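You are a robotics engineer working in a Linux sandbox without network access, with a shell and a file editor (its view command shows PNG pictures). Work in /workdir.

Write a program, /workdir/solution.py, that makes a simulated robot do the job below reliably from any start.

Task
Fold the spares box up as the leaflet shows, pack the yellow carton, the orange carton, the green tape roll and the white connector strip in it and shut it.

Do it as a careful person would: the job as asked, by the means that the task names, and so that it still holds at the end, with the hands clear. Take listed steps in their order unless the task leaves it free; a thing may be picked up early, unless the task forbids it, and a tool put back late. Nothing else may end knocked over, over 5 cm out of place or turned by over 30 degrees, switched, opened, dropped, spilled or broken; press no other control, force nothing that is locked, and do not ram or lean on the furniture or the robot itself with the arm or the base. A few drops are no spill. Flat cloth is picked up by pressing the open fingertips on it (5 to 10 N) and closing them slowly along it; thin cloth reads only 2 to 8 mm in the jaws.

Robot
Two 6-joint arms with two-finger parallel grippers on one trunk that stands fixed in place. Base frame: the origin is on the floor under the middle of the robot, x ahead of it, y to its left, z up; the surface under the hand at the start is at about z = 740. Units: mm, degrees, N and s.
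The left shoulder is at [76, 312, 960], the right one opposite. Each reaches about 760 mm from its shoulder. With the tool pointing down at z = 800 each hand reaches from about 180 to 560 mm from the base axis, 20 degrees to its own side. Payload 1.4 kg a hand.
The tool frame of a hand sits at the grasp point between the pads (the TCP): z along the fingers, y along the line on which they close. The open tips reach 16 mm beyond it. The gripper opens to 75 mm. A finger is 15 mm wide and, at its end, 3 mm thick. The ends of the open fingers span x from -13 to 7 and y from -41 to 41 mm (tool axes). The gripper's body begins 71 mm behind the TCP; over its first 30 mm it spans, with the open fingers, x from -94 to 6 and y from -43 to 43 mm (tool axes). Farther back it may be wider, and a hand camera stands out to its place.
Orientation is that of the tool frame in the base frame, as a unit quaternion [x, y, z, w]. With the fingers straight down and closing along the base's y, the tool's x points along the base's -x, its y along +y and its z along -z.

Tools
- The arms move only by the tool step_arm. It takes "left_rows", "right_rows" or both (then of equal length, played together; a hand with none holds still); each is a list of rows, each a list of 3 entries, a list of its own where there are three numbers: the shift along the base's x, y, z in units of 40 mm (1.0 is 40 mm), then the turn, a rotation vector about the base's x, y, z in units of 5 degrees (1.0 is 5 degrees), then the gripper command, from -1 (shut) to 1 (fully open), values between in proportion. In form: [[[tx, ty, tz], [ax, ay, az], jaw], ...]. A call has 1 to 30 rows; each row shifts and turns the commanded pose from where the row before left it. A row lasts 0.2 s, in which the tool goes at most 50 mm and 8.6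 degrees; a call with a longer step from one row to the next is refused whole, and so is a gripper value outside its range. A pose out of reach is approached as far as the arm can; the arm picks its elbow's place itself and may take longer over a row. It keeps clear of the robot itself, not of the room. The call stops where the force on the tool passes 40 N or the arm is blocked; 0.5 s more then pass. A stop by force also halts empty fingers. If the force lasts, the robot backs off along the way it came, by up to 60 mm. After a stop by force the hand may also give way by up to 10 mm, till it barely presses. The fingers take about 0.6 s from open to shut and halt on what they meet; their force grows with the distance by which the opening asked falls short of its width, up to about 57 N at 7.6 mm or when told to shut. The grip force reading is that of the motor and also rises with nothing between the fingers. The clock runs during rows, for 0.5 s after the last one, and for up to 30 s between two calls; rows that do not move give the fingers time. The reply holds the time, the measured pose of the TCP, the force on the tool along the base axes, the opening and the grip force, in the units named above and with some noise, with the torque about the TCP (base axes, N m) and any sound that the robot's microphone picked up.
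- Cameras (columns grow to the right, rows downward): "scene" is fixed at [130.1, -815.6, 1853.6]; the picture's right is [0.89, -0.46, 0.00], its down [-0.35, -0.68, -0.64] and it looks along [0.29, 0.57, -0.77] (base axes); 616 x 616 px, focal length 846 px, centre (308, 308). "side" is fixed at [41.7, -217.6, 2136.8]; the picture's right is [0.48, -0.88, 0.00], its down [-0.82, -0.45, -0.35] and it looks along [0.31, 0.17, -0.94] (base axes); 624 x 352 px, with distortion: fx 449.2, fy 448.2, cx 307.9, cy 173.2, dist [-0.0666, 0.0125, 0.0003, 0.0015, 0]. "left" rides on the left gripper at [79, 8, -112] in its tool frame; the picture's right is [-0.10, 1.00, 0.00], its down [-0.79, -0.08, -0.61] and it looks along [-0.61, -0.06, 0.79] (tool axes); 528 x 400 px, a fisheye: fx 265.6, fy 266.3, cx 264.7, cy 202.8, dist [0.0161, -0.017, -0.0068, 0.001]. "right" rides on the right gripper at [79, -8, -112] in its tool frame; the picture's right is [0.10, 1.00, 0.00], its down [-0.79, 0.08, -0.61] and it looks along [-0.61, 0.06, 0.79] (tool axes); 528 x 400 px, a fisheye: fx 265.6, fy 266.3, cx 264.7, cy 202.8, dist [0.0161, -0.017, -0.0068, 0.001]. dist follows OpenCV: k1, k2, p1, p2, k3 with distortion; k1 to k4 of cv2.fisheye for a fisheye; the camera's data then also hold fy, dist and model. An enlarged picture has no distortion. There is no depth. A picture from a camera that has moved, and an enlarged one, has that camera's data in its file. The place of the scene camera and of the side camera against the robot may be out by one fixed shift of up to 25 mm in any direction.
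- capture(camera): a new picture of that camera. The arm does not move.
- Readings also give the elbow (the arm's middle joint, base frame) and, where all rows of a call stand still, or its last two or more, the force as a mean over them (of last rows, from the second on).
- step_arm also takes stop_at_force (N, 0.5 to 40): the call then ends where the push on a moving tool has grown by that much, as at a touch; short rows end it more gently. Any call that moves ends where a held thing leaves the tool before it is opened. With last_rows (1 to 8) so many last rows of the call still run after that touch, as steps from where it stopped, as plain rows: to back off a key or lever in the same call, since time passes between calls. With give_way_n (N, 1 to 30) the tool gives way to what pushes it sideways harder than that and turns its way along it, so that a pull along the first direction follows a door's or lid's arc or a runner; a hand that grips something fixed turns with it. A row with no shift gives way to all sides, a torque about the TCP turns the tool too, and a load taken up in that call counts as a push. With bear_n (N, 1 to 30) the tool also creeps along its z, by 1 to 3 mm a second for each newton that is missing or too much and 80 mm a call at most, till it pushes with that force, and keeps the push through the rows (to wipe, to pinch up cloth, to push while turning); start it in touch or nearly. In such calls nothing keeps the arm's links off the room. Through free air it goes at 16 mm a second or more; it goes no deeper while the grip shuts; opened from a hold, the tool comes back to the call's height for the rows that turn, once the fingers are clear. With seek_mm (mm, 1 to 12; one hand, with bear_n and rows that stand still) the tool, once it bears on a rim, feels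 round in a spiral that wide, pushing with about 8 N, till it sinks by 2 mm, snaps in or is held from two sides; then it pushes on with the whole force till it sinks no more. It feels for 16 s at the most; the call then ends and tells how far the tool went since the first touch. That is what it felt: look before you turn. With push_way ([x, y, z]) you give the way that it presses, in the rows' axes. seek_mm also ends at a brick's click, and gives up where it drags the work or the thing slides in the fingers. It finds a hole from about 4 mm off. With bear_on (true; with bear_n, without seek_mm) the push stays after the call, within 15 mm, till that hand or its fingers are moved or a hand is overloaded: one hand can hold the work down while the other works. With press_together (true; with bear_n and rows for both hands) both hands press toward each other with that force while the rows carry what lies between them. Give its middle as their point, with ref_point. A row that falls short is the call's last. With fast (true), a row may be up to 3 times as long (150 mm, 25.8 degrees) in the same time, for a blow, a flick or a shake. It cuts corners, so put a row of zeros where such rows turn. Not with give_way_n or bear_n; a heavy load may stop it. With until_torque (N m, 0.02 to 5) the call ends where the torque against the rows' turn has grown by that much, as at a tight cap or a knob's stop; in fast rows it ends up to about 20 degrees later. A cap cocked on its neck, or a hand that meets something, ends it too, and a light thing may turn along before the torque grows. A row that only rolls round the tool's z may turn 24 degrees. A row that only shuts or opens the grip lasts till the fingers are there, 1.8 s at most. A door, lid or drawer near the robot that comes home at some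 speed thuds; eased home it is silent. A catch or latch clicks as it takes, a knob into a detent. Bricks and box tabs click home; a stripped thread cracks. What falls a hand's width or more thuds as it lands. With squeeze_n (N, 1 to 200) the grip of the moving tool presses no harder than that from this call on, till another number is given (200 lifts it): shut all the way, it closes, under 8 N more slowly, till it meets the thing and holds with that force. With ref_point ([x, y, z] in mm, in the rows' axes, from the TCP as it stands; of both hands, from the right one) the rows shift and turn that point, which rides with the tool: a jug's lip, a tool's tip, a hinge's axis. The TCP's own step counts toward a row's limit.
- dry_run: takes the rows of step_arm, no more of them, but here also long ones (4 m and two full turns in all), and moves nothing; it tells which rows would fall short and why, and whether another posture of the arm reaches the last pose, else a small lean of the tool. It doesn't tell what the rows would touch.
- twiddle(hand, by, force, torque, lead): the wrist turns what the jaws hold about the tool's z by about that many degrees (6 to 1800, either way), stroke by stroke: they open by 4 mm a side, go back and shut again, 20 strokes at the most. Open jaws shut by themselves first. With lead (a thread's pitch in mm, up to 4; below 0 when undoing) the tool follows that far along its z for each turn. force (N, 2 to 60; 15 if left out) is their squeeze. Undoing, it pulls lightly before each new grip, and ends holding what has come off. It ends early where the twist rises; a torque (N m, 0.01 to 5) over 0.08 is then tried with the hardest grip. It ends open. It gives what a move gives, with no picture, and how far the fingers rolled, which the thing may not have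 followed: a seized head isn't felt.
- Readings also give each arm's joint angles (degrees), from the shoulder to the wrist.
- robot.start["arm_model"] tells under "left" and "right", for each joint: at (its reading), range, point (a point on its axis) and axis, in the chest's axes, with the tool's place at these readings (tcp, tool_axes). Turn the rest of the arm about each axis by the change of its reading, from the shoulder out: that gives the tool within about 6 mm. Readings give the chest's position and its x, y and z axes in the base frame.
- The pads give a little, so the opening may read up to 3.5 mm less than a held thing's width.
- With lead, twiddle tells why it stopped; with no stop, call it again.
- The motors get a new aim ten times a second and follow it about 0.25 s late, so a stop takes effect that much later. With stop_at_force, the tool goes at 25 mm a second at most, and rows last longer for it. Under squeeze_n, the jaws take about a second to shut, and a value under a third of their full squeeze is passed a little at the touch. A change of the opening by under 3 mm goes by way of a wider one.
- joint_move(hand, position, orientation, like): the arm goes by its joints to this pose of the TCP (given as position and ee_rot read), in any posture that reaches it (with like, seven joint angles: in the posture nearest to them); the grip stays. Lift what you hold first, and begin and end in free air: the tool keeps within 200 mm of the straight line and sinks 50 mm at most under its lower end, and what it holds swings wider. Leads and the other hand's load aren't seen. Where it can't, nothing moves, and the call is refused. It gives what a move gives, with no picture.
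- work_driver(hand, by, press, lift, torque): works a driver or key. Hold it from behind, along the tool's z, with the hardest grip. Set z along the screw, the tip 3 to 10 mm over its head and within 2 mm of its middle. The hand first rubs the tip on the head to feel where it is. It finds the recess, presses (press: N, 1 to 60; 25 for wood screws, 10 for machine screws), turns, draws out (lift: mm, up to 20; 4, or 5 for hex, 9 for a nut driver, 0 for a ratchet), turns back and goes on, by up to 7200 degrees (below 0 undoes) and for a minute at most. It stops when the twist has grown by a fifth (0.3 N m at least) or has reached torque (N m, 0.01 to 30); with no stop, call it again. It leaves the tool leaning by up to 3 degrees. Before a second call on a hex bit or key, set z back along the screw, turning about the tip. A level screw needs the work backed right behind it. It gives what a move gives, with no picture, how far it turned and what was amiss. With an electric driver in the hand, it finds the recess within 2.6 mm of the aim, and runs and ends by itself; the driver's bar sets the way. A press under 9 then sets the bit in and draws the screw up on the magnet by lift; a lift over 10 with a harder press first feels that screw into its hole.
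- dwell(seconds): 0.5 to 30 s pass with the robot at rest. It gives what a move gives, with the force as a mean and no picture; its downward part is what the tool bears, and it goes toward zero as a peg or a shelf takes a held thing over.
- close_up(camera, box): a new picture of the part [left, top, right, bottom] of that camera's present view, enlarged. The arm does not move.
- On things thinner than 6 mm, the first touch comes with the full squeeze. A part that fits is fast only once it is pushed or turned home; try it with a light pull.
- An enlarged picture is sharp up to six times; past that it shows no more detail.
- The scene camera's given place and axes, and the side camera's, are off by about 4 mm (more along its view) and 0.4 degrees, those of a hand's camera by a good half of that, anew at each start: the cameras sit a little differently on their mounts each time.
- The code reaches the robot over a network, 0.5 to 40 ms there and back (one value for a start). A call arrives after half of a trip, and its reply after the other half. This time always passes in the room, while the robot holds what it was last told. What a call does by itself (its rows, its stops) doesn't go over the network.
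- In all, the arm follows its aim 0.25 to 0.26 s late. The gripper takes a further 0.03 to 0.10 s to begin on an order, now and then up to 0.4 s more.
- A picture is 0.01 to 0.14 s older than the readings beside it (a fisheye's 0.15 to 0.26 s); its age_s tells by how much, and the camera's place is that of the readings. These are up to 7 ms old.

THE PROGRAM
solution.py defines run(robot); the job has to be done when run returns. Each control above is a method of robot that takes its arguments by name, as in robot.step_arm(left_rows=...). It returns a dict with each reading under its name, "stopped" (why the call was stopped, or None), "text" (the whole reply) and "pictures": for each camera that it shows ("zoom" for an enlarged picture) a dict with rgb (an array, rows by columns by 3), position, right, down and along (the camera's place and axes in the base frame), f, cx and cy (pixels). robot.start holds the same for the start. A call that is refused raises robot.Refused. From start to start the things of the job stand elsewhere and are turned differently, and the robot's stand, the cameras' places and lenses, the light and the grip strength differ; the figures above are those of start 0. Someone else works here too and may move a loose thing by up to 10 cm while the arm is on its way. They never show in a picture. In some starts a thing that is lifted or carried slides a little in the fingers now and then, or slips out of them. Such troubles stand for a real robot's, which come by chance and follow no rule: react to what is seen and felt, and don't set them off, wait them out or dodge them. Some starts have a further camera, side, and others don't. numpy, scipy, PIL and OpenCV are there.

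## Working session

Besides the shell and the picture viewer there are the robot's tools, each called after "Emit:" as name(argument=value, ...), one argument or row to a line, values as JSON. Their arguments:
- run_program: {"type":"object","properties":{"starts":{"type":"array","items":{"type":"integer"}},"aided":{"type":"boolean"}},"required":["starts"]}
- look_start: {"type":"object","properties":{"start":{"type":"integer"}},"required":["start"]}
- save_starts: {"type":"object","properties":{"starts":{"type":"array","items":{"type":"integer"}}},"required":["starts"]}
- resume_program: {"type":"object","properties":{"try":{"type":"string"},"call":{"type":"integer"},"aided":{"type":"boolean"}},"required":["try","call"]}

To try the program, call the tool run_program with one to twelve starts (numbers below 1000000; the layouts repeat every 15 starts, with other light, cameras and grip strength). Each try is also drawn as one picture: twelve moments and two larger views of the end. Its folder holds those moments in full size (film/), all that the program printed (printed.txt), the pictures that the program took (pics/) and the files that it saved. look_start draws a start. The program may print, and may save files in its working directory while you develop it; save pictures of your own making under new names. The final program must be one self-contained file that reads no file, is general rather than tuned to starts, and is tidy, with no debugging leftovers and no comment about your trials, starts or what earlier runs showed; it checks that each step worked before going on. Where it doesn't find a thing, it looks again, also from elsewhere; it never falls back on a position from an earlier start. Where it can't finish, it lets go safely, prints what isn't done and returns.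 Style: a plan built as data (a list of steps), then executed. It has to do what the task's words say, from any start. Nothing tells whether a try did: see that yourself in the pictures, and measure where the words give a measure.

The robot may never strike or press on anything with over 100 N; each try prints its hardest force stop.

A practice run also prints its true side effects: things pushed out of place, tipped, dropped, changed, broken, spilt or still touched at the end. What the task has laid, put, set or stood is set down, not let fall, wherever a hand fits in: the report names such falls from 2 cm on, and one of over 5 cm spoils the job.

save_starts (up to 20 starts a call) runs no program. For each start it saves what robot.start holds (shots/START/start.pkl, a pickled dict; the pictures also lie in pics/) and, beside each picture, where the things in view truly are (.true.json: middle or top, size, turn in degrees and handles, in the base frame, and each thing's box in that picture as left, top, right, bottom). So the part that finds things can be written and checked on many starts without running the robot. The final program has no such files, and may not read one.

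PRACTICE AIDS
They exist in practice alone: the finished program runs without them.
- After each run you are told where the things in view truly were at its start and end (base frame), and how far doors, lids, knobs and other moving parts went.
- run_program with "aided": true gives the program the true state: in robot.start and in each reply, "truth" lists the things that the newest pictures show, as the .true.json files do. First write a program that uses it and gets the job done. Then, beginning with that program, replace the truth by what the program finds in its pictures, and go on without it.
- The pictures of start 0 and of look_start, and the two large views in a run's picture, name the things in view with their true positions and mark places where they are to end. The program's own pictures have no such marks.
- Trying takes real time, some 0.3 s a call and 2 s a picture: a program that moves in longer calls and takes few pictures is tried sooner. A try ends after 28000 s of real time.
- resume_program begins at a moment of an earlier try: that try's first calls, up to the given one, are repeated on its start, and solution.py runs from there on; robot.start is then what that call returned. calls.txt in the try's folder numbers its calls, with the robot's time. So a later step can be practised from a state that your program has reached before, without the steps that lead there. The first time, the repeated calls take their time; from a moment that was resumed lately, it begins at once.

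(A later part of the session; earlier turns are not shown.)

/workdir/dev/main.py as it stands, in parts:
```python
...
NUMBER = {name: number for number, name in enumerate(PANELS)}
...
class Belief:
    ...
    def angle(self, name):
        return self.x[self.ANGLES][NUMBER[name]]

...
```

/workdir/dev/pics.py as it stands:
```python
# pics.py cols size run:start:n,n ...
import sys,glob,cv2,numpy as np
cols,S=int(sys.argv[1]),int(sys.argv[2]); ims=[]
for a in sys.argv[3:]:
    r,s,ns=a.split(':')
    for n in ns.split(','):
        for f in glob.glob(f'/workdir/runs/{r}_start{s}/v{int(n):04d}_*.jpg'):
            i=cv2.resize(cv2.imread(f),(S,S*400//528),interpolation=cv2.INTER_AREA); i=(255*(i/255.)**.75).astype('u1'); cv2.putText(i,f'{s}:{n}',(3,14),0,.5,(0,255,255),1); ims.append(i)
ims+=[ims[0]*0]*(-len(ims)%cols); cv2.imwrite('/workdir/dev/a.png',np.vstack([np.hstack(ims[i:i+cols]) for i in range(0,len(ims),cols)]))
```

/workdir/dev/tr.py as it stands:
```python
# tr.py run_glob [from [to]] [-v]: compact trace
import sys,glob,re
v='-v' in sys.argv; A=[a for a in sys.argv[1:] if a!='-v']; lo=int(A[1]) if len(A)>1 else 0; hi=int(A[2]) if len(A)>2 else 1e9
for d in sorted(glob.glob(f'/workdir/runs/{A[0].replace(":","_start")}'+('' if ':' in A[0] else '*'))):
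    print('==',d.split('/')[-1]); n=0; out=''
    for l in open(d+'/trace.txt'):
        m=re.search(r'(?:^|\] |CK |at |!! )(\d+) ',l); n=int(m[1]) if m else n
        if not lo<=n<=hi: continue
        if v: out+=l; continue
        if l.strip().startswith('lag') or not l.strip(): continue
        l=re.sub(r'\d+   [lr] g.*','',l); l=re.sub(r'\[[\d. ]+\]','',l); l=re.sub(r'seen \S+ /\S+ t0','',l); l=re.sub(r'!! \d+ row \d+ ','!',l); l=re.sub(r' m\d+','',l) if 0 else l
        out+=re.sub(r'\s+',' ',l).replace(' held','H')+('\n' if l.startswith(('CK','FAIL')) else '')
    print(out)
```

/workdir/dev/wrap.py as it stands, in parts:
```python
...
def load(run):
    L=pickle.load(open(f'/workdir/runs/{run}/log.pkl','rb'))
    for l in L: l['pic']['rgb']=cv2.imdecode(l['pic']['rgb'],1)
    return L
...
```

View /workdir/dev/a.png

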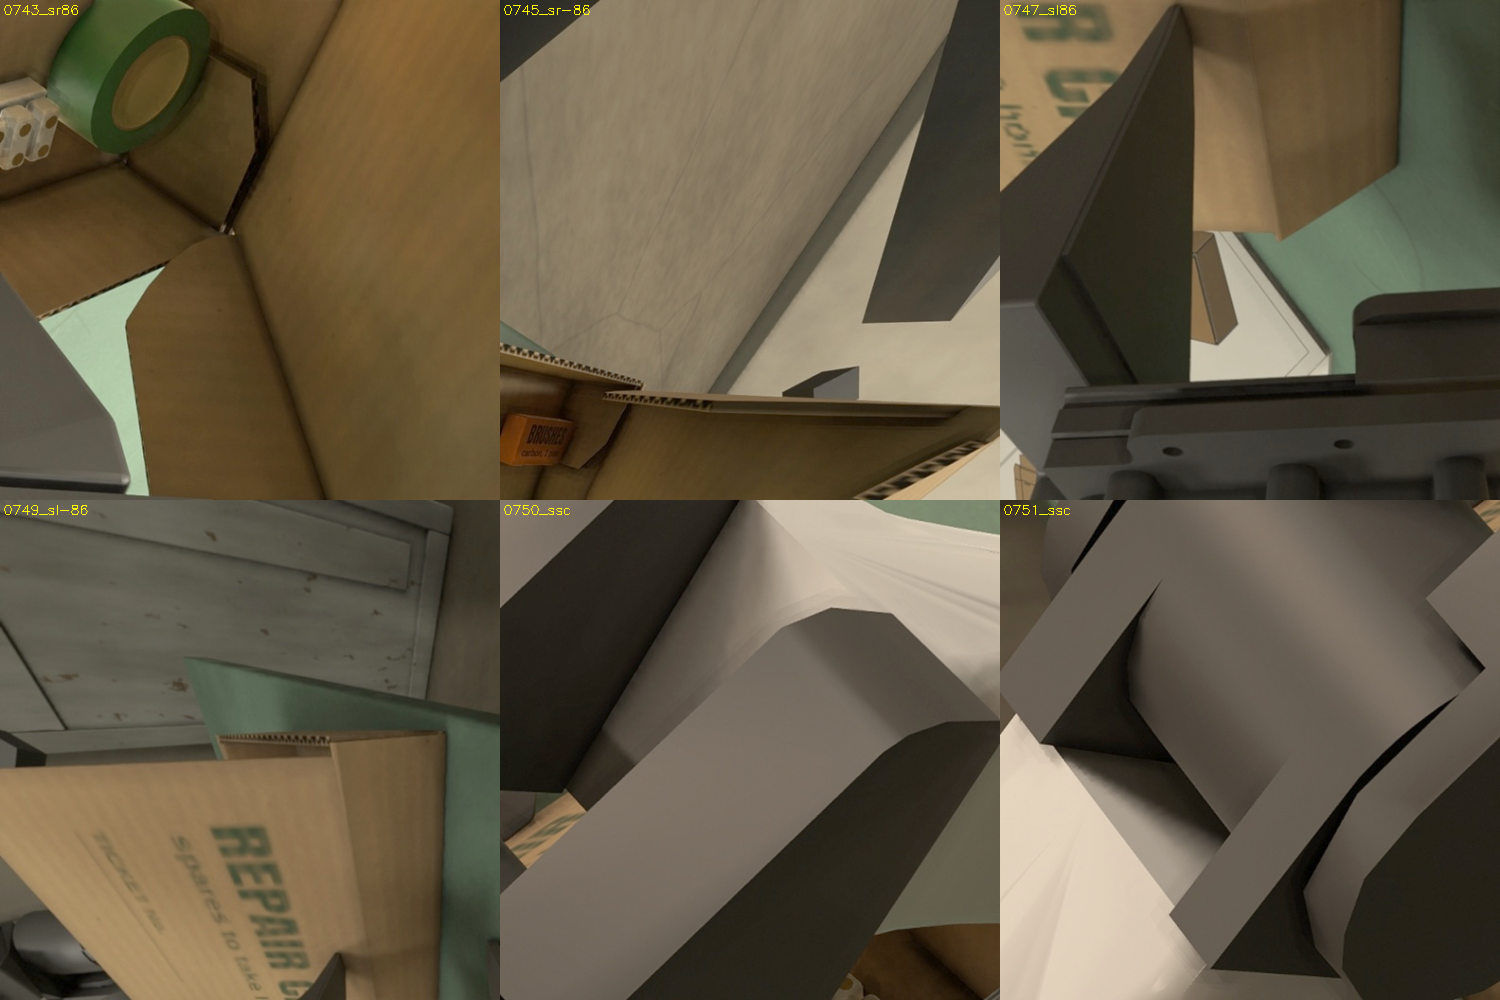

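```bash
cd /workdir && cat src/60_cell.py
```

```text
# ---------------------------------------------------------------- the workplace

# A leg is a run of poses in the box frame, the options to move with, a pause after it, whether
# it is for the helping hand, the folds with which that hand then looks for the box, and by how much
# at most a pushing hand may fall short of the last pose.
Leg = namedtuple('Leg', 'poses options pause helping sees within', defaults=({}, 0, False, {}, math.inf))
# A way is one manner of doing something; each hand's first pose in it lies in free air. It names
# the panels that may be touched, the angles that it should leave the folded panels at, those of
# the panels that move along, whether the other hand has to hold the blank down, and the angles
# that the panels spring back to if a click is due but is not heard.
Way = namedtuple('Way', 'merit legs touches folds moves held sprung', defaults=({}, {}, False, {}))
Choice = namedtuple('Choice', 'hand way hold')
SETTLE = -1
HOLD_FORCE = 14
HOLD_BEND = 6  # a resting joint that gives way much more than this counts as blocked


def manner(hand, way):
    """What ways have in common that go about the same fold in much the same posture."""
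    return hand, *way.folds, len(way.legs), *np.rint(1.5 * way.legs[0].poses[0].rot[:2, 0])


class Cell:
    """The robot with all that it knows of the table."""

    def __init__(self, robot):
        self.robot = robot
        self.belief = Belief()
        self.arms = {hand: Arm(self, hand, robot.start) for hand in SIDE}
        self.table = None
        self.loose = {}  # places of the spares on the table
        self.packed = {}  # places of the spares in the box, in its frame
        self.handled = set()  # the spares that a hand has had
        self.holder = None
        self.clicked = False  # whether the tabs have been heard to go home
        self.overviews = Counter()
        self.letdowns = Counter()  # how often each manner fell short
        self.in_work = ()  # panels that were handled and have not been seen since
        self.earlier = None  # the belief from before that, in case the handling came to nothing

    def call(self, name, **arguments):
        reply = getattr(self.robot, name)(**arguments)
        self.clicked |= bool(re.search('heard:.*click', reply['text']))
        if 'left_position' in reply:
            for arm in self.arms.values():
                arm.read(reply)
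        return reply

    # ------------------------------------------------------------ looking

    def picture(self, hand):
        arm, picture = self.arms[hand], self.call('capture', camera=hand)['pictures'][hand]
        return View(picture, hand, arm.motors, arm.way, arm.gap)

    def note_spare(self, name, views, least):
        """Take a spare's place from the picture that shows it best. False if none shows it that well."""
        box = self.belief.place
        known = self.spares().get(name)
        quality, place = max((found for view in views for found in find_spare(view, name)
                              if known is None or length((found[1] - known)[:2]) < 130),
                             key=lambda found: found[0], default=(0, box))
        within = (place - box) @ rz(box[2])
        inside = abs(within[:2]).max() < 80
        if quality < least or not (name in self.handled if inside else name not in self.packed):
            return False
        self.forget_spare(name)
        (self.packed if inside else self.loose)[name] = within if inside else place
        return True

    def note_spares(self, views):
        for name in SPARES:
            self.note_spare(name, views, 2.5 if name in self.missing() else 5)

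    def missing(self):
        return [name for name in SPARES if name not in self.loose and name not in self.packed]

    def account_for_spares(self):
        if self.missing():
            raise Failed(f'the {self.missing()[0]} is not to be seen')

    def forget_spare(self, name):
        self.loose.pop(name, None)
        self.packed.pop(name, None)

    def look(self, hand, share=0.5):
        """Whether that share of the box's edges is found from where the hand is."""
        view = self.picture(hand)
        matched = self.belief.update(view, share=share)
        if matched:
            self.note_spares([view])
        return matched

    def overview(self, hand):
        """Pictures of the hand's half of the table, from high above and each time from elsewhere."""
        aside, turned = ((0, 1), (-50, -1), (35, 0.4), (-25, -0.5))[self.overviews[hand] % 4]
        self.overviews[hand] += 1
        self.arms[OTHER[hand]].park()
        for x, y, roll in ((390, 440, 75), (400, 300, -70), (340, 200, 0), (380, 90, 70), (340, -10, -20)):
            point = np.array([x, (y + aside) * SIDE[hand], TABLE])
            pose = Pose(point, rz(bearing(hand, point) + roll * turned * SIDE[hand]) @ DOWN, JAW_OPEN)
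            if self.arms[hand].visit(pose, SURVEY_HEIGHT + 15, SURVEY_HEIGHT):
                yield self.picture(hand)
        self.arms[hand].park()

    def survey(self):
        """Find the flat blank and the spares, and map the table."""
        for arm in self.arms.values():
            arm.travel(arm.rest_pose(), SURVEY_HEIGHT)
        views = [view for hand in SIDE for view in self.overview(hand)]
        self.belief = find_blank(views)
        self.note_spares(views)
        self.account_for_spares()
        self.table = Table(views, rim_points(self.belief.frames())
                           + [spare_rim(*spare) for spare in self.loose.items()])

    def viewpoints(self, hand, name):
        """Poses from which the hand's camera tells the panel's angle, the nearest first."""
        frames, rot = self.belief.frames(), self.arms[hand].goal.rot
        point, normal = rim_points(frames)[NUMBER[name]].mean(0), frames[0][NUMBER[name]][:, 2]
        inward = normal * (1, 1, 0) / max(length(normal[:2]), 0.1)
        offset = np.interp(atan(length(normal[:2]), normal[2]), (35, 75, 99, 100, 125), (-70, 70, 90, -70, 0))
        now = np.clip(wrap(atan(-rot[1, 0], -rot[0, 0]) - bearing(hand, point)), -100, 100)
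        rolls = sorted((0, 45, -45, 90, -90), key=lambda roll: abs(abs(roll - now) - 50))
        for back, (roll, above) in itertools.product(range(0, 301, 60), zip((now, *rolls), (10, 30, 30, 50, 50, 70))):
            rot = rz(bearing(hand, point) + roll) @ DOWN
            shift = inward * (offset - 79 * inward @ rot[:, 0]) - back * rz(bearing(hand, point))[:, 0]
            with contextlib.suppress(Failed):
                pose = raised(hand, Pose(point + shift, rot, JAW_OPEN), self.safe_height() + above)
                if ((pose.tip - point) @ rot[:, 0] > -40 and self.room_for(hand, pose) > 5
                        and self.arms[hand].route(pose, self.safe_height())):
                    yield pose

    def _sighted(self, hand):
        """The belief that agrees best with a clear picture of the panels in work."""
        name = self.in_work[-1] if self.in_work else 'base'
        for pose in itertools.islice(self.viewpoints(hand, name), 12):
            self.arms[hand].travel(pose)
            view = self.picture(hand)
            rivals = copy.deepcopy([self.belief, self.earlier])
            best = max((belief for belief in rivals if belief and belief.find_anew(view, self.in_work)),
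                       key=lambda belief: belief.agreement(view) + 10 * (belief is rivals[0]), default=None)
            if best and best.shows(view, self.in_work):
                return best
        raise Failed(f'the {name} is not to be seen')

    def inspect(self, hand):
        """Find the box anew with the panels that were handled, and look again after a surprise."""
        if self.holder != OTHER[hand]:
            self.arms[OTHER[hand]].park()
        for _ in range(2):
            self.belief, self.earlier = self._sighted(hand), self.belief
            if abs(self.belief.angles - self.earlier.angles).max() < 16:
                break
        self.earlier, self.in_work = None, ()

    def nearer_hand(self):
        return 'left' if self.belief.place[1] > 0 else 'right'

    def reassess(self):
        """See how the box stands after a mishap, with the nearer hand first."""
        hand = self.nearer_hand()
        try:
            self.inspect(hand)
        except Failed:
            self.arms[hand].park()
            self.inspect(OTHER[hand])

    # ------------------------------------------------------------ room to move

    def safe_height(self):
        if 'lid' in self.in_work:
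            return 245
        return max(np.vstack(rim_points(self.belief.frames()))[:, 2].max() - TABLE, 35) + 40

    def room_for(self, hand, pose):
        """How far an arm on its way is from the robot itself and from tall things."""
        balls = pose_balls(hand, pose)
        return min(shelf_clearance(balls) + 2, clearance(balls, self.arms[OTHER[hand]].balls()) - 5,
                   self.table.clearance(balls) if self.table else math.inf)

    def clear_of_other(self, hand, balls):
        """Whether the balls of a hand keep well away from the other arm when that is parked."""
        other = self.arms[OTHER[hand]]
        return clearance(balls, pose_balls(other.hand, other.rest_pose())) > 45

    def spares(self):
        """The places of all spares, loose or packed."""
        box = self.belief.place
        return {**self.loose, **{name: box + rz(box[2]) @ place for name, place in self.packed.items()}}

    def room_round(self, balls, spares):
        return min([self.table.clearance(balls)]
                   + [clearance(balls, spare_balls(*spare)) for spare in spares.items()])

    def with_box_at(self, place):
        """A copy of the workplace to plan with."""
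        twin = copy.copy(self)
        twin.belief = copy.deepcopy(self.belief)
        twin.belief.expect_place(place, 0)
        return twin

    def _overhang(self, frames):
        """By how much the box hangs too far over the table's edge."""
        rims = rim_points(frames)
        return -min(self.table.margin(rims[NUMBER['base']]) + 10, self.table.margin(rims[NUMBER['lid']]) + 60)

    def _room_at(self, place):
        """Below zero, the box would meet something at that place or hang too far over the edge."""
        frames = panel_frames(place, self.belief.angles)
        points = np.pad(np.vstack(rim_points(frames)), ((0, 0), (0, 1)))
        return min(self.room_round(points, self.loose) - 5, -self._overhang(frames))

    def sweep(self, hand, poses, frames, touches, need):
        """Least margin of the arm in the poses and the balls that it fills; None if too tight."""
        postures, least = [], 30
        for pose in poses:
            q, margin = inverse(hand, pose.tip, pose.rot)
            least = min(least, margin)
            if least < need:
                return None
            postures.append((q, pose.gap))
        balls = np.vstack([arm_balls(hand, *posture) for posture in postures])
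        body = balls[balls[:, 3] > FINGER_BALLS[0, 3]]
        others = [name not in touches for name in PANELS]
        spares = {name: place for name, place in self.loose.items() if name not in touches}
        least = min(least, shelf_clearance(balls), self.room_round(balls, spares),
                    self.table.margin(balls[balls[:, 2] < TABLE + 9]) - 3,
                    (body[:, 2] - body[:, 3]).min() - TABLE,
                    panel_clearance(frames, body)[others].min() + 4,
                    (panel_clearance(frames, balls[balls[:, 2] > TABLE + 18])[others].min() - 3) * 2 + need)
        return (least, balls) if least >= need else None

    def _holds(self, hand, place):
        """Poses in which shut fingers pin down a panel where it lies flat on the table."""
        rots, _ = self.belief.frames()
        spots = {'lid': ((0, 190), (0, 245), (55, 160), (-55, 160), (55, 260), (-55, 260)), 'base': ((0, 0),),
                 'front wall': ((0, -110),), 'inner wall': ((0, -160),)}
        for (lean, aside), name, roll in itertools.product(
                ((15, 0), (30, 0), (15, 25), (30, 25), (42, 0), (42, 20), (55, 0)), spots,
                (0, 85, -85)):
            for spot in spots[name] if rots[NUMBER[name]][2, 2] > cos(5) else ():
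                tip = at_place(np.array([*spot, TABLE + CARD + 2]), place)
                if self.table.margin(tip[None]) >= 10:
                    yield Pose(tip, rz(bearing(hand, tip)) @ ry(-lean) @ rx(-aside * SIDE[hand]) @ rz(roll) @ DOWN, 0)

    def _rehearse(self, hand, way, place, frames, need):
        """Least margin of the way and the balls that its main hand fills; None if too tight."""
        sweeps, now = [], {}
        for helping, user in enumerate((hand, OTHER[hand])):
            legs = [leg for leg in way.legs if leg.helping == helping]
            if legs:
                now[user] = legs[0].poses[0]
                ends = [now[user]] + [leg.poses[-1] for leg in legs]
                sweeps.append(self.sweep(user, (placed(pose, place) for pose in ends), frames,
                                         way.touches, need))
                if not sweeps[-1] or not self.can_leave(user, placed(now[user], place)):
                    return None
        for leg in way.legs if len(now) > 1 else ():
            now[OTHER[hand] if leg.helping else hand] = leg.poses[-1]
            if clearance(*(pose_balls(user, placed(now[user], place)) for user in SIDE)) < need:
                return None
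        if any(inverse(OTHER[hand] if leg.helping else hand, *placed(pose, place)[:2])[1] < need - 2
               for leg in way.legs for pose in leg.poses[:-1]):
            return None
        return min(sweep[0] for sweep in sweeps), sweeps[0][1]

    def can_leave(self, hand, pose):
        with contextlib.suppress(Failed):
            return self.table.clearance(pose_balls(hand, raised(hand, pose, self.safe_height() + 10))) > 0
        return False

    def _best(self, ways, place, need):
        """The best choice of hand, way and hold with the box at that place, or None."""
        frames, found = panel_frames(place, self.belief.angles), []

        @functools.cache
        def holds(hand):
            sweeps = ((pose, self.sweep(hand, [pose], frames, (), need + 4)) for pose in self._holds(hand, place))
            return [(pose, sweep[1], 30 + need) for pose, sweep in sweeps
                    if sweep and self.clear_of_other(hand, sweep[1])]

        for hand, way in itertools.product(SIDE, ways):
            sweep = self._rehearse(hand, way, place, frames, need)
            if sweep:
                cost = 20 * (hand == self.holder) + max(12, way.merit / 5) * self.letdowns[manner(hand, way)]
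                found.append((way.merit + sweep[0] - cost, hand, way, sweep[1]))
        for _, hand, way, balls in sorted(found, key=lambda entry: -entry[0]):
            other = self.arms[OTHER[hand]]
            if not way.held:
                return Choice(hand, way, None)
            present = [(other.goal, other.balls(), 25)] if self.holder == other.hand else []
            for hold, filled, room in present + holds(other.hand):
                if (clearance(balls, filled) > room
                        and panel_clearance(frames, filled)[[NUMBER[name] for name in way.folds]].min() > 40):
                    return Choice(hand, way, hold)
        return None

    # ------------------------------------------------------------ acting on the box

    def hold(self, hand, pose):
        arm = self.arms[hand]
        arm.travel(pose._replace(tip=pose.tip + 12 * UP))
        give = abs(joint_torques(forward(hand, arm.motors), pose.tip, UP) / JOINT_STIFFNESS).max()
        arm.work(pose, pose._replace(force=-min(HOLD_FORCE, HOLD_BEND / give) * UP), speed=15)
        self.holder = hand

    def let_go(self):
        if self.holder:
            arm, self.holder = self.arms[self.holder], None
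            light = arm.goal._replace(force=np.zeros(3))
            arm.work(light, light._replace(tip=light.tip + 25 * UP), speed=40)
            arm.park()

    def park(self):
        """Take both hands away, the holding one last."""
        for hand in sorted(SIDE, key=lambda hand: hand == self.holder):
            if hand == self.holder:
                self.let_go()
            self.arms[hand].park()

    def approach(self, choice):
        """Bring the hands into place. False if the box turns out to be elsewhere."""
        arm, other = self.arms[choice.hand], self.arms[OTHER[choice.hand]]
        place = self.belief.place
        if choice.hold is not other.goal:
            if self.holder or choice.hold:
                self.arms[OTHER[self.holder or other.hand]].park()
            self.let_go()
            if choice.hold:
                self.hold(other.hand, choice.hold)
            else:
                other.park()
        self.belief.expect_place(place, 5)
        firsts = {other if leg.helping else arm: leg.poses[0] for leg in reversed(choice.way.legs)}
        if other in firsts:
            arm.park()
        for (user, pose), share in zip(firsts.items(), (0.5, 0.25)):
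            user.travel(placed(pose, place))
            if not self.look(user.hand, share):
                self.in_work = tuple(choice.way.folds)
                self.inspect(user.hand)
                return False
        return length((self.belief.place - place) * (1, 1, 3)) < 20

    def follow(self, hand, legs, place):
        for leg in legs:
            arm = self.arms[OTHER[hand] if leg.helping else hand]
            move = arm.drive if 'most' in leg.options else arm.move if 'jolts' in leg.options else arm.work
            move(*(placed(pose, place) for pose in leg.poses), **leg.options)
            if (arm.goal.tip - arm.pose().tip) @ arm.goal.force / max(length(arm.goal.force), 1) > leg.within:
                raise Failed('the card does not give way')
            if leg.pause == SETTLE:
                arm.settle()
            elif leg.pause:
                self.call('dwell', seconds=leg.pause)
            if leg.sees:
                self.belief.expect_place(place, 8)
                for name, angle in leg.sees.items():
                    self.belief.expect_angle(name, angle, 5)
                if not self.look(arm.hand):
                    raise Failed('the box does not stand as it should')
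                place = self.belief.place

    def _carry_out(self, choice, goal=None):
        """Go the chosen way and see what came of it. False if the box was not where it was thought."""
        hand, way, _ = choice
        self.letdowns[manner(hand, way)] += 1
        if not self.approach(choice):
            self.letdowns[manner(hand, way)] -= 0.5
            return False
        self.in_work, self.earlier = tuple(way.folds), copy.deepcopy(self.belief)
        try:
            self.follow(hand, way.legs, self.belief.place)
        finally:
            outcome = way.sprung if way.sprung and not self.clicked else {**way.moves, **way.folds}
            for name, angle in outcome.items():
                spread = np.clip(abs(angle - self.earlier.angle(name)), 4, 10)
                self.belief.expect_angle(name, angle, spread)
                self.earlier.expect_angle(name, self.earlier.angle(name), spread)
            if goal is not None:
                self.belief.expect_place(goal, 8)
        enough = {name: max(self.belief.bend(name) - 12, self.earlier.bend(name) + 2) for name in way.folds}
        self.inspect(hand)
        self.letdowns[manner(hand, way)] -= all(self.belief.bend(name) > enough[name] for name in enough)
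        return True

    def perform(self, ways):
        """Do one of the ways, first moving the box if none is open. False if there is no place for it."""
        for _ in range(6):
            choice = self._best(ways, self.belief.place, 5)
            if ((choice is None or self._overhang(self.belief.frames()) > 12)
                    and self.slide_box(lambda place: self._best(ways, place, 10))):
                continue
            if choice is None or self._carry_out(choice):
                return choice is not None
        raise Failed('the box does not come within reach')

    def slide_box(self, suits, turn_by=48):
        """Slide the box to the nearest place that suits, turning it that far at most. False if there is none."""
        start = self.belief.place
        if not slide_ways(self.belief, start):
            return False
        tightest = min(0, self._room_at(start) - 3)
        steps = itertools.product(range(-160, 101, 20), range(-300, 301, 30), range(-turn_by, turn_by + 1, 8))
        for step in sorted(filter(any, steps), key=lambda step: length(np.multiply(step, (1, 1, 2.5)))):
            goal = start + step
            if (self._room_at(goal) >= 0 and suits(goal)
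                    and all(self._room_at(place) >= tightest for place in np.linspace(start, goal, 8))):
                choice = self._best(slide_ways(self.belief, goal), start, 4)
                if choice:
                    self._carry_out(choice, goal)
                    return True
        return False
```

```bash
cd /workdir/dev && export OMP_NUM_THREADS=1 OPENBLAS_NUM_THREADS=1; python3 - <<'EOF'
from wrap import *
L=load('138_start262')
for l in L:
    if 430<l['n']<770:
        B=pickle.loads(l['belief']); t=l['truth']
        i=6+NUMBER['right lid wing']
        print(l['n'],l['hand'][0],'rlw %.0f±%.1f'%(B.angle('right lid wing'),np.sqrt(B.spread[i,i]) if hasattr(B,'spread') else -1),t.get('right lid wing',{}).get('now'),'llw %.0f'%B.angle('left lid wing'),t.get('left lid wing',{}).get('now'),l.get('loose'))
print(B.__dict__.keys())
EOF
python3 pics.py 3 520 138:262:461,475,477,491,498,515; python3 tr.py 138:262 456 492 -v | cut -c1-250
```

```text
436 r rlw 31±-1.0 30.3 llw 97 97.2 ('right lid wing',)
438 r rlw 30±-1.0 30.3 llw 97 97.2 ()
456 r rlw 49±-1.0 56.4 llw 97 97.0 ('right lid wing',)
461 l rlw 55±-1.0 56.4 llw 97 None ()
475 l rlw 93±-1.0 None llw 97 None ('right lid wing',)
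477 l rlw 89±-1.0 92.5 llw 97 None ()
491 l rlw 95±-1.0 None llw 97 97.0 ('right lid wing',)
498 r rlw 90±-1.0 93.3 llw 97 97.0 ()
515 r rlw 90±-1.0 78.8 llw 97 97.0 ('lid flap',)
517 r rlw 90±-1.0 78.8 llw 97 97.0 ()
527 r rlw 90±-1.0 78.8 llw 97 96.9 ('lid flap',)
530 r rlw 90±-1.0 78.8 llw 97 96.9 None
538 r rlw 90±-1.0 None llw 97 None ()
547 r rlw 90±-1.0 None llw 97 None ()
550 l rlw 90±-1.0 78.8 llw 97 None None
566 l rlw 90±-1.0 78.8 llw 97 96.9 ()
569 r rlw 90±-1.0 78.8 llw 97 96.9 None
578 r rlw 90±-1.0 None llw 97 None ()
586 r rlw 90±-1.0 None llw 97 None ()
589 l rlw 90±-1.0 78.8 llw 97 None None
605 l rlw 90±-1.0 78.8 llw 97 96.9 ()
608 r rlw 90±-1.0 78.8 llw 97 96.9 None
617 r rlw 90±-1.0 None llw 97 None ()
625 r rlw 90±-1.0 None llw 97 None ()
627 r rlw 90±-1.0 None llw 97 None ()
629 r rlw 90±-1.0 None llw 97 None ()
632 l rlw 90±-1.0 None llw 97 None None
647 l rlw 90±-1.0 78.8 llw 97 96.9 ()
650 r rlw 90±-1.0 78.8 llw 97 96.9 None
660 r rlw 90±-1.0 None llw 97 None ()
668 r rlw 90±-1.0 None llw 97 None ()
670 r rlw 90±-1.0 None llw 97 None ()
672 r rlw 90±-1.0 None llw 97 None ()
674 r rlw 90±-1.0 None llw 97 None ()
679 r rlw 90±-1.0 None llw 97 None ()
682 r rlw 90±-1.0 None llw 97 None ()
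684 l rlw 90±-1.0 None llw 97 96.9 ()
708 l rlw 90±-1.0 78.8 llw 97 97.3 ('back wall', 'lid')
711 r rlw 89±-1.0 None llw 97 None ()
713 l rlw 89±-1.0 None llw 97 97.3 ()
748 r rlw 90±-1.0 78.8 llw 90 97.2 ('back wall', 'lid')
750 r rlw 87±-1.0 78.8 llw 96 97.2 ('back wall', 'lid')
753 r rlw 89±-1.0 None llw 90 None ()
755 l rlw 88±-1.0 None llw 92 97.2 ()
758 l rlw 88±-1.0 78.8 llw 92 97.2 ('back wall', 'lid')
760 l rlw 88±-1.0 78.8 llw 91 97.2 ('back wall', 'lid')
763 r rlw 88±-1.0 None llw 91 None ()
765 l rlw 87±-1.0 78.9 llw 91 97.2 ()
dict_keys(['x', 'cov', 'seen_at', 'heeded', 'sup'])
== 138_start262
456 seen 507,-290,26 /505,-290,27 t0 rlw=55/56 [168.5 189.5]
[l rlw m449 held] 473   l g0/43N(-8,1,-8) rlw145 | g0/43N(0,0,1)F-1,0,-3 rlw154 | g0/44N(-1,2,-7) rlw92
475 seen 511,-297,27 /506,-292,28 t0 rlw=89/? [205.  273.8]
[l rlw m455 held] 489   l g0/43N(-6,0,-5) rlw145 | g0/43N(1,0,3)F-1,0,-4 rlw156 | g0/43N(-1,3,-7) rlw93
491 seen 512,-297,27 /506,-292,28 t0 rlw=90/? [208.9 277.5]
CK 491 step 7
```

```bash
cd /workdir && cat src/40_vision.py
```

```text
# ---------------------------------------------------------------- pictures

# Kinds of edge: the end of a bright face, card against something else, card against card.
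FACE_END, SILHOUETTE, SHADE = range(3)
Outline = namedtuple('Outline', 'panel kind worth points pixels normals')
MAT_TONES = (-0.25, -0.2, 4.7)  # the first is taken against the grey gripper
GRIPPER_BODY = np.s_[270:360, 170:360]
GRIPPER_IN_VIEW = np.array([(172, 140), (356, 140), (470, 285), (415, 400), (113, 400), (58, 285)])


class View:
    """A hand camera's picture with its colours as logarithms, taken against those of the mat."""

    def __init__(self, picture, hand, motors, way, gap):
        self.hand, self.motors, self.way = hand, motors.copy(), way.copy()
        self.focal = np.array([picture['f'], picture['fy']])
        self.centre = np.array([picture['cx'], picture['cy']])
        self.lens = np.array([*picture['dist'][::-1], 1.0])
        chain = forward(hand, motors)
        axes = np.array([picture['right'], picture['down'], picture['along']], float).T
        self.mount = chain.rot.T @ axes, chain.rot.T @ (picture['position'] - chain.tip)
        self.rot, self.eye = axes, np.array(picture['position'], float)

        red, green, blue = cv2.split(cv2.GaussianBlur(picture['rgb'].astype('f4'), (0, 0), 0.7) + 2)
        tones = np.log([red / green, blue / green, green + 8])
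        neutral = np.median(tones[0][GRIPPER_BODY])
        greenish = tones[:, (abs(tones[0] - neutral - MAT_TONES[0]) < 0.11) & (green > 25)]
        usual = np.transpose([np.add(MAT_TONES, (neutral, 0, 0))] * 300)
        self.warm, self.blue, self.light = tones - np.median(np.c_[greenish, usual], axis=1).astype('f4')[:, None, None]
        self.card = (abs(self.warm - 0.44) < 0.16) & (self.blue > -0.5) & (self.warm - self.blue > 0.39)
        self.mat = (abs(self.warm) < 0.12) & (abs(self.blue) < 0.12)
        self.brown = 2.5 * red - 1.5 * green
        grey = ((abs(self.warm - 0.21) < 0.09) & (self.blue > 0.04) | (green < 14)).astype('u1')
        self.grey = cv2.morphologyEx(grey, cv2.MORPH_OPEN, np.ones((5, 5), 'u1'))
        corners = cv2.circle((green < 8).astype('u1'), self.centre.astype(int), 230, 0, -1)
        gripper = self.grey * cv2.fillPoly(corners, [GRIPPER_IN_VIEW], 1)
        gripper[:265, 264 - int(0.6 * gap):264 + int(0.6 * gap)] = 0
        self.clear = (cv2.dilate(gripper, np.ones((9, 9), 'u1')) == 0).astype('f4')

    def project(self, points):
        x, y, z = np.moveaxis((points - self.eye) @ self.rot, -1, 0)
        across = np.hypot(x, y) + 1e-9
        angle = np.minimum(np.arctan2(across, z), 1.5)
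        scale = angle * np.polyval(self.lens, angle * angle) / across
        return np.stack([x * scale, y * scale], -1) * self.focal + self.centre

    @staticmethod
    def sample(image, pixels):
        return cv2.remap(image.astype('f4', copy=False), pixels.astype('f4'), None, cv2.INTER_LINEAR)

    def edge_strength(self, outline, reach):
        """How much each half-pixel step along each normal looks like that kind of edge."""
        steps = np.arange(-reach - 3, reach + 3.1, 0.5)
        line = outline.pixels[:, None] + outline.normals[:, None] * steps[:, None]
        brown, tan, light, card, clear = (self.sample(image, line) for image in (
            self.brown, self.warm - self.blue / 2, self.light, self.card, self.clear))
        strength = np.choose(outline.kind[:, None], [
            (brown[:, 4:-8] - brown[:, 8:-4]) / (abs(brown[:, 1:-11]) + 25),
            (tan[:, 3:-9] - tan[:, 9:-3]) * 0.7 * (1 - 0.6 * card[:, 12:]),
            abs(light[:, 4:-8] - light[:, 8:-4]) * card[:, 11:-1]])
        return np.maximum(strength, 0) * card[:, 1:-11] * (clear[:, 12:] > 0.99)


class Belief:
    """Kalman estimate of the blank's place and folds and of the errors of both arms."""

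    PLACE, LIFT, ANGLES = slice(0, 3), slice(3, 6), slice(6, 6 + len(PANELS))
    # Rows: joint zero, passing joint error, joint play, sag per N m, camera mount.
    ARM_MEAN = [[0] * 6, [0] * 6, [0.17, 0.12, 0.03, 0.5, 0.45, 0.95],
                [0, 0, 0, 0.9, 0.2, 0.1], [0, 0, 1, 0, 0, 0]]
    ARM_SPREAD = [[0.8, 1.5, 1.5, 2, 2, 2.5], [0.1, 0.15, 0.15, 0.35, 0.35, 0.4],
                  [0.06, 0.06, 0.04, 0.2, 0.15, 0.25], [0.01, 0.08, 0.12, 0.4, 0.3, 0.2],
                  [1.5, 1.5, 2.5, 0.3, 0.3, 0.3]]
    FIRST = {'left': ANGLES.stop, 'right': ANGLES.stop + 30}

    def __init__(self):
        mean, spread = np.ravel(self.ARM_MEAN), np.ravel(self.ARM_SPREAD)
        self.x = np.r_[np.zeros(self.ANGLES.stop), mean, mean]
        self.cov = np.diag(np.r_[15, 15, 4, 0.2, 0.1, 0.1, [0.3] * len(PANELS), spread, spread] ** 2)
        self.seen_at = {hand: np.zeros(6) for hand in SIDE}
        self.heeded = np.ones(len(PANELS), bool)

    @property
    def place(self):
        return self.x[self.PLACE].copy()

    @property
    def angles(self):
        return self.x[self.ANGLES].copy()

    def angle(self, name):
        return self.x[self.ANGLES][NUMBER[name]]

    def bend(self, name):
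        """A panel's angle together with that of the narrow panel that leads to it, if any."""
        return self.angle(name) + (name in ('inner wall', 'lid') and self.angle(PANELS[name].parent))

    def frames(self):
        return panel_frames(self.place, self.angles, self.x[self.LIFT])

    def _reset(self, index, value, spread):
        self.x[index] = value
        self.cov[index, :] = self.cov[:, index] = 0
        self.cov[index, index] = spread ** 2

    def expect_place(self, place, spread):
        for index, scale in enumerate((1, 1, 0.35)):
            self._reset(index, place[index], spread * scale)
        for index, small in zip(range(3, 6), (0.3, 0.2, 0.2)):
            self._reset(index, 0, small)

    def expect_angle(self, name, angle, spread):
        self._reset(self.ANGLES.start + NUMBER[name], angle, spread)

    def _arm(self, hand):
        return self.x[self.FIRST[hand]:][:30].reshape(5, 6)

    @staticmethod
    def _weight(chain):
        return joint_torques(chain, chain.tip + chain.rot @ (-35, 0, -146), -10 * UP)

    def joint_error(self, hand, chain, way):
        """True joint angles less the motors' readings."""
        zero, passing, play, sag, _ = self._arm(hand)
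        return zero + passing - play * way + sag * self._weight(chain)

    def aim(self, view):
        """Give the view its true camera pose."""
        error = self.joint_error(view.hand, forward(view.hand, view.motors), view.way)
        chain = forward(view.hand, view.motors + error)
        mount = self._arm(view.hand)[4]
        view.rot = chain.rot @ turn(mount[3:]) @ view.mount[0]
        view.eye = chain.tip + chain.rot @ (view.mount[1] + mount[:3])
        return chain

    def forget_posture(self, view):
        """The passing joint errors fade as the arm moves on."""
        keep = math.exp(-abs(view.motors - self.seen_at[view.hand]).max() / 25 - 0.05)
        self.seen_at[view.hand] = view.motors
        index = self.FIRST[view.hand] + np.arange(6, 12)
        self.x[index] *= keep
        self.cov[index, :] *= keep
        self.cov[:, index] *= keep
        self.cov[index, index] += (1 - keep ** 2) * np.square(self.ARM_SPREAD[1])

    def locate(self, views, spread):
        """Search far round the expected place for the one at which the blank covers most card."""
        points = np.vstack([0.85 * rim + 0.15 * rim.mean(0)
                            for rim in rim_points(panel_frames((0, 0, 0), self.angles))])[::3]
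        signs = [((view.card - 0.35) * view.clear).astype('f4') for view in views]
        random, best = np.random.default_rng(0), self.place[None]
        for view in views:
            self.aim(view)
        for scatter in (1, 0.5, 0.25, 0.12, 0.06, 0.03):
            guesses = best[random.integers(len(best), size=800)]
            guesses = np.vstack([best, guesses + scatter * spread * random.normal(0, (1, 1, 0.35), (800, 3))])
            moved = np.array([at_place(points, guess) for guess in guesses])
            score = sum(view.sample(sign, view.project(moved)).sum(1) for view, sign in zip(views, signs))
            score -= (((guesses - self.place) * (1, 1, 3) / spread) ** 2).sum(1)
            best = guesses[np.argsort(-score)[:20]]
        self.expect_place((*best[0, :2], wrap(best[0, 2])), 14)

    def outline(self, view):
        """The edge points that should show in the picture."""
        rots, shifts = frames = self.frames()
        rot, fold = rots[EDGE_PANEL], self.angles[EDGE_CREASE] * (EDGE_CREASE > 0)
        points = np.einsum('nij,nj->ni', rot[:, :, :2], EDGES[:, 1:3]) + shifts[EDGE_PANEL]
        along = np.einsum('nij,nj->ni', rot[:, :, :2], EDGES[:, 3:5])
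        outward = np.cross(along, rot[:, :, 2])
        inside = np.sign(((view.eye - points) * rot[:, :, 2]).sum(1))[:, None]
        face = rot[:, :, 2] * inside
        across = np.cross(along, view.eye - points) * inside
        across /= np.linalg.norm(across, axis=1)[:, None] + 1e-9
        breadth, cut = (across * outward).sum(1), -CARD * np.minimum((across * face).sum(1), 0)
        points += CARD / 2 * (face - outward * (np.minimum(fold, 90) / 90)[:, None] * (inside > 0))

        hidden = cast_rays(frames, view.eye, points - 2 * outward, EDGE_PANEL)[0]
        covered, backed = cast_rays(frames, view.eye, points + across * (cut + 2)[:, None], EDGE_PANEL)
        backed |= covered
        bright = (EDGE_CREASE == 0) & (face[:, 2] > 0.55) & (breadth > 0.15) & (~backed | (cut > 0.7))
        kind = np.where(bright, FACE_END, np.where(backed, SHADE, SILHOUETTE))
        points += across * (cut * (kind == SILHOUETTE) * np.where(EDGE_CREASE, 0.5, 1))[:, None]
        pixels, beyond = view.project(np.array([points, points + across]))
        normals = (view.project(points + along) - pixels)[:, ::-1] * (1, -1)
        normals *= (np.sign(((beyond - pixels) * normals).sum(1))
                    / (np.linalg.norm(normals, axis=1) + 1e-9))[:, None]
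        shown = (~hidden & self.heeded[EDGE_PANEL] & ((EDGE_CREASE == 0) | (fold > 40) | ~backed)
                 & ((kind != SHADE) | (breadth > 0.15)) & (view.sample(view.clear, pixels[None])[0] > 0.5))
        worth = np.where(kind == SHADE, 0.5, 1) * np.where(EDGE_CREASE, 1, np.interp(breadth, (0.08, 0.2), (0, 1)))
        return Outline(*(values[shown] for values in (EDGE_PANEL, kind, worth, points, pixels, normals)))

    def _slopes(self, view, chain, outline):
        """How far each outline point moves along its normal for a unit of each unknown."""
        moved = view.project(outline.points + 0.1 * np.eye(3)[:, None])
        pull = ((moved - outline.pixels) * outline.normals).sum(2).T / 0.1

        def about(axes, points):
            axes = np.asarray(axes) * RAD
            return np.cross(outline.points, pull) @ axes.T + pull @ np.cross(points, axes).T

        rots, shifts = self.frames()
        slopes = np.zeros((len(pull), len(self.x)))
        slopes[:, [0, 1, 3]] = pull
        slopes[:, [4, 5, 2]] = about(np.eye(3), shifts[0])
        axes = [rot @ crease_axis(panel) for rot, panel in zip(rots, PANELS.values())]
        creases = shifts + [rot[:, :2] @ panel.crease for rot, panel in zip(rots, PANELS.values())]
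        slopes[:, self.ANGLES] = about(axes, creases) * CARRIED[outline.panel]
        slopes[:, self.ANGLES.start] = 0
        joints = about(chain.axes, chain.points)
        first = self.FIRST[view.hand]
        slopes[:, first:first + 30] = -np.hstack(
            [joints, joints, -joints * view.way, joints * self._weight(chain),
             pull @ chain.rot, about(chain.rot.T, view.eye)])
        return slopes

    def _search(self, view, prior, reach=45):
        """Move to the best of many random guesses, so that the fit starts near the truth."""
        chain, outline = self.aim(view), self.outline(view)
        if len(outline.panel) < 20:
            return
        root = np.linalg.cholesky(self.cov)
        left, size, right = np.linalg.svd(self._slopes(view, chain, outline) @ root, False)
        modes = max(1, int((size > 0.8 * math.sqrt(len(left))).sum()))
        shapes, right = (left * size)[:, :modes], right[:modes]
        start = right @ np.linalg.solve(root, self.x - prior)
        strength = np.minimum(view.edge_strength(outline, reach) / 0.2, 1)
        strength[outline.kind == SHADE] *= 0.7
        random, rows = np.random.default_rng(0), np.arange(len(left))
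        best = np.zeros((1, modes))
        for scatter, blur in ((1.3, 13), (0.6, 9), (0.3, 7), (0.15, 5), (0.07, 3)):
            near = ndimage.uniform_filter1d(ndimage.maximum_filter1d(strength ** 2, blur), blur)
            guesses = best[random.integers(len(best), size=1200)]
            guesses = np.vstack([best, guesses + scatter * random.normal(size=guesses.shape)])
            columns = np.clip(np.rint(2 * (guesses @ shapes.T + reach)), 0, 4 * reach).astype(int)
            score = near[rows, columns].sum(1) - 0.7 * ((guesses + start) ** 2).sum(1)
            best = guesses[np.argsort(-score)[:25]]
        self.x = self.x + root @ right.T @ best[0]

    def _refine(self, view, prior):
        """Fit to the nearest edges; gives the information matrix after the picture."""
        known = total = np.linalg.inv(self.cov)
        for reach in (8, 5, 3, 2):
            chain, outline = self.aim(view), self.outline(view)
            if len(outline.panel) < 20:
                break
            strength = view.edge_strength(outline, reach)
            steps, rows = np.arange(-reach, reach + 0.1, 0.5), np.arange(len(strength))
            peak = (strength * np.exp(-0.5 * (steps / reach) ** 2))[:, 1:-1].argmax(1) + 1
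            before, top, after = (strength[rows, peak + k] for k in (-1, 0, 1))
            offset = steps[peak] + np.clip((after - before) / (2 * top - before - after + 1e-6), -1, 1) / 4
            slopes, offset = self._slopes(view, chain, outline)[top > 0.08], offset[top > 0.08]
            change, trust = np.zeros(len(self.x)), np.array([1, 0.6, 0.2])[outline.kind[top > 0.08]]
            for scale in np.geomspace(reach, max(0.8, reach / 4), 5):
                weight = trust * (1 + ((offset - slopes @ change) / scale) ** 2) ** -2 / (2 * max(scale, 1)) ** 2
                total = known + slopes.T * weight @ slopes
                change = np.linalg.solve(total, slopes.T * weight @ offset - known @ (self.x - prior))
            self.x = self.x + change
        return total

    def support(self, view):
        """For each panel, how many of its edge points are found, and how many should be."""
        self.aim(view)
        outline = self.outline(view)
        if not len(outline.panel):
            return np.zeros((2, len(PANELS)))
        found = view.edge_strength(outline, 1).max(1) > 0.09
        due = view.sample(view.grey, (outline.pixels - 3 * outline.normals)[None])[0] < 0.5
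        due = np.maximum(found, due * np.where(outline.kind == SHADE, 0.4, 1))
        return np.array([np.bincount(outline.panel, outline.worth * counted, len(PANELS))
                         for counted in (found, due)])

    def agreement(self, view):
        """The score less the pixels that show the mat where card should be, or card where none should be."""
        score, drawn = self.score(view), np.zeros(view.card.shape, 'u1')
        for rim in rim_points(self.frames()):
            cv2.fillPoly(drawn, [np.rint(view.project(rim)).astype('i4')], 1)
        return score - 0.004 * np.count_nonzero(np.where(drawn, view.mat, view.card))

    def score(self, view):
        found, due = self.support(view).sum(1)
        return found - 0.35 * due

    def _fit(self, view, prior):
        """The better of two searches, each refined."""
        fits = []
        for _ in range(2):
            self._search(view, prior)
            information = self._refine(view, prior)
            fits.append((self.score(view), self.x.copy(), information))
            _, best, information = max(fits, key=lambda fit: fit[0])
            self.x = best.copy()
        return information

    def _scan(self, view, expected):
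        """Try the folds at all the angles that they can have, together coarsely and each one finely."""
        def merit(angles):
            for name, angle in zip(expected, angles):
                self.expect_angle(name, angle, 4)
            return self.agreement(view) - sum((abs(self.angle(name) - expected[name]) / 8) ** 1.5
                                              for name in expected)

        singly = ({**expected, name: angle}.values() for name in expected for angle in range(-6, 136, 2))
        merit(max([*singly, *itertools.product(range(-6, 136, 10), repeat=len(expected))], key=merit))

    def update(self, view, loose=(), share=0.5):
        """Take a picture in, with the loose folds at any angle. False if it doesn't match."""
        self.forget_posture(view)
        before, cov = self.x.copy(), self.cov.copy()
        prior = before.copy()
        if loose:
            expected = {name: self.angle(name) for name in loose}
            self.heeded = ~CARRIED[:, [NUMBER[name] for name in loose]].any(1)
            self._fit(view, prior)
            self.heeded[:] = True
            if len(loose) > 1:
                self._scan(view, expected)
            for name in loose:
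                self._scan(view, {name: expected[name]})
                prior[self.ANGLES][NUMBER[name]] = self.angle(name)
        information = self._fit(view, prior)
        found, due = self.support(view).sum(1)
        matched = found >= 30 and found >= share * due
        if matched:
            cov = np.linalg.inv(information)
            self.cov = (cov + cov.T) / 2
        else:
            self.x, self.cov = before, cov
        self.aim(view)
        return matched

    def find_anew(self, view, loose):
        """Take a picture in after the box was handled and may have slid away."""
        self.expect_place(self.place, 14)
        if self.update(view, loose):
            return True
        self.locate([view], 50)
        return self.update(view, loose)

    def shows(self, view, names):
        found, due = self.support(view) @ CARRIED
        return all(found[NUMBER[name]] >= max(5, 0.45 * due[NUMBER[name]]) for name in names)


def find_blank(views):
    """The belief that fits the pictures best, with the flat blank lying either way round."""
    rough, fits = Belief(), []
    rough.expect_place((*np.mean([view.eye[:2] for view in views], 0), 0), 1)
    rough.locate(views, 200)
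    for place in (rough.place, (*at_place(np.array([0, 137, 0]), rough.place)[:2], rough.place[2] + 180)):
        belief = Belief()
        belief.expect_place(place, 1)
        belief.locate(views, 20)
        scores = [belief.score(view) for view in sorted(views, key=lambda view: length(view.eye[:2] - place[:2]))
                  if belief.update(view)]
        fits.append((sum(scores), len(scores), belief))
    _, count, belief = max(fits, key=lambda fit: fit[0])
    if count < 3:
        raise Failed('the blank is not to be seen')
    for view in views:
        belief.aim(view)
    return belief
```

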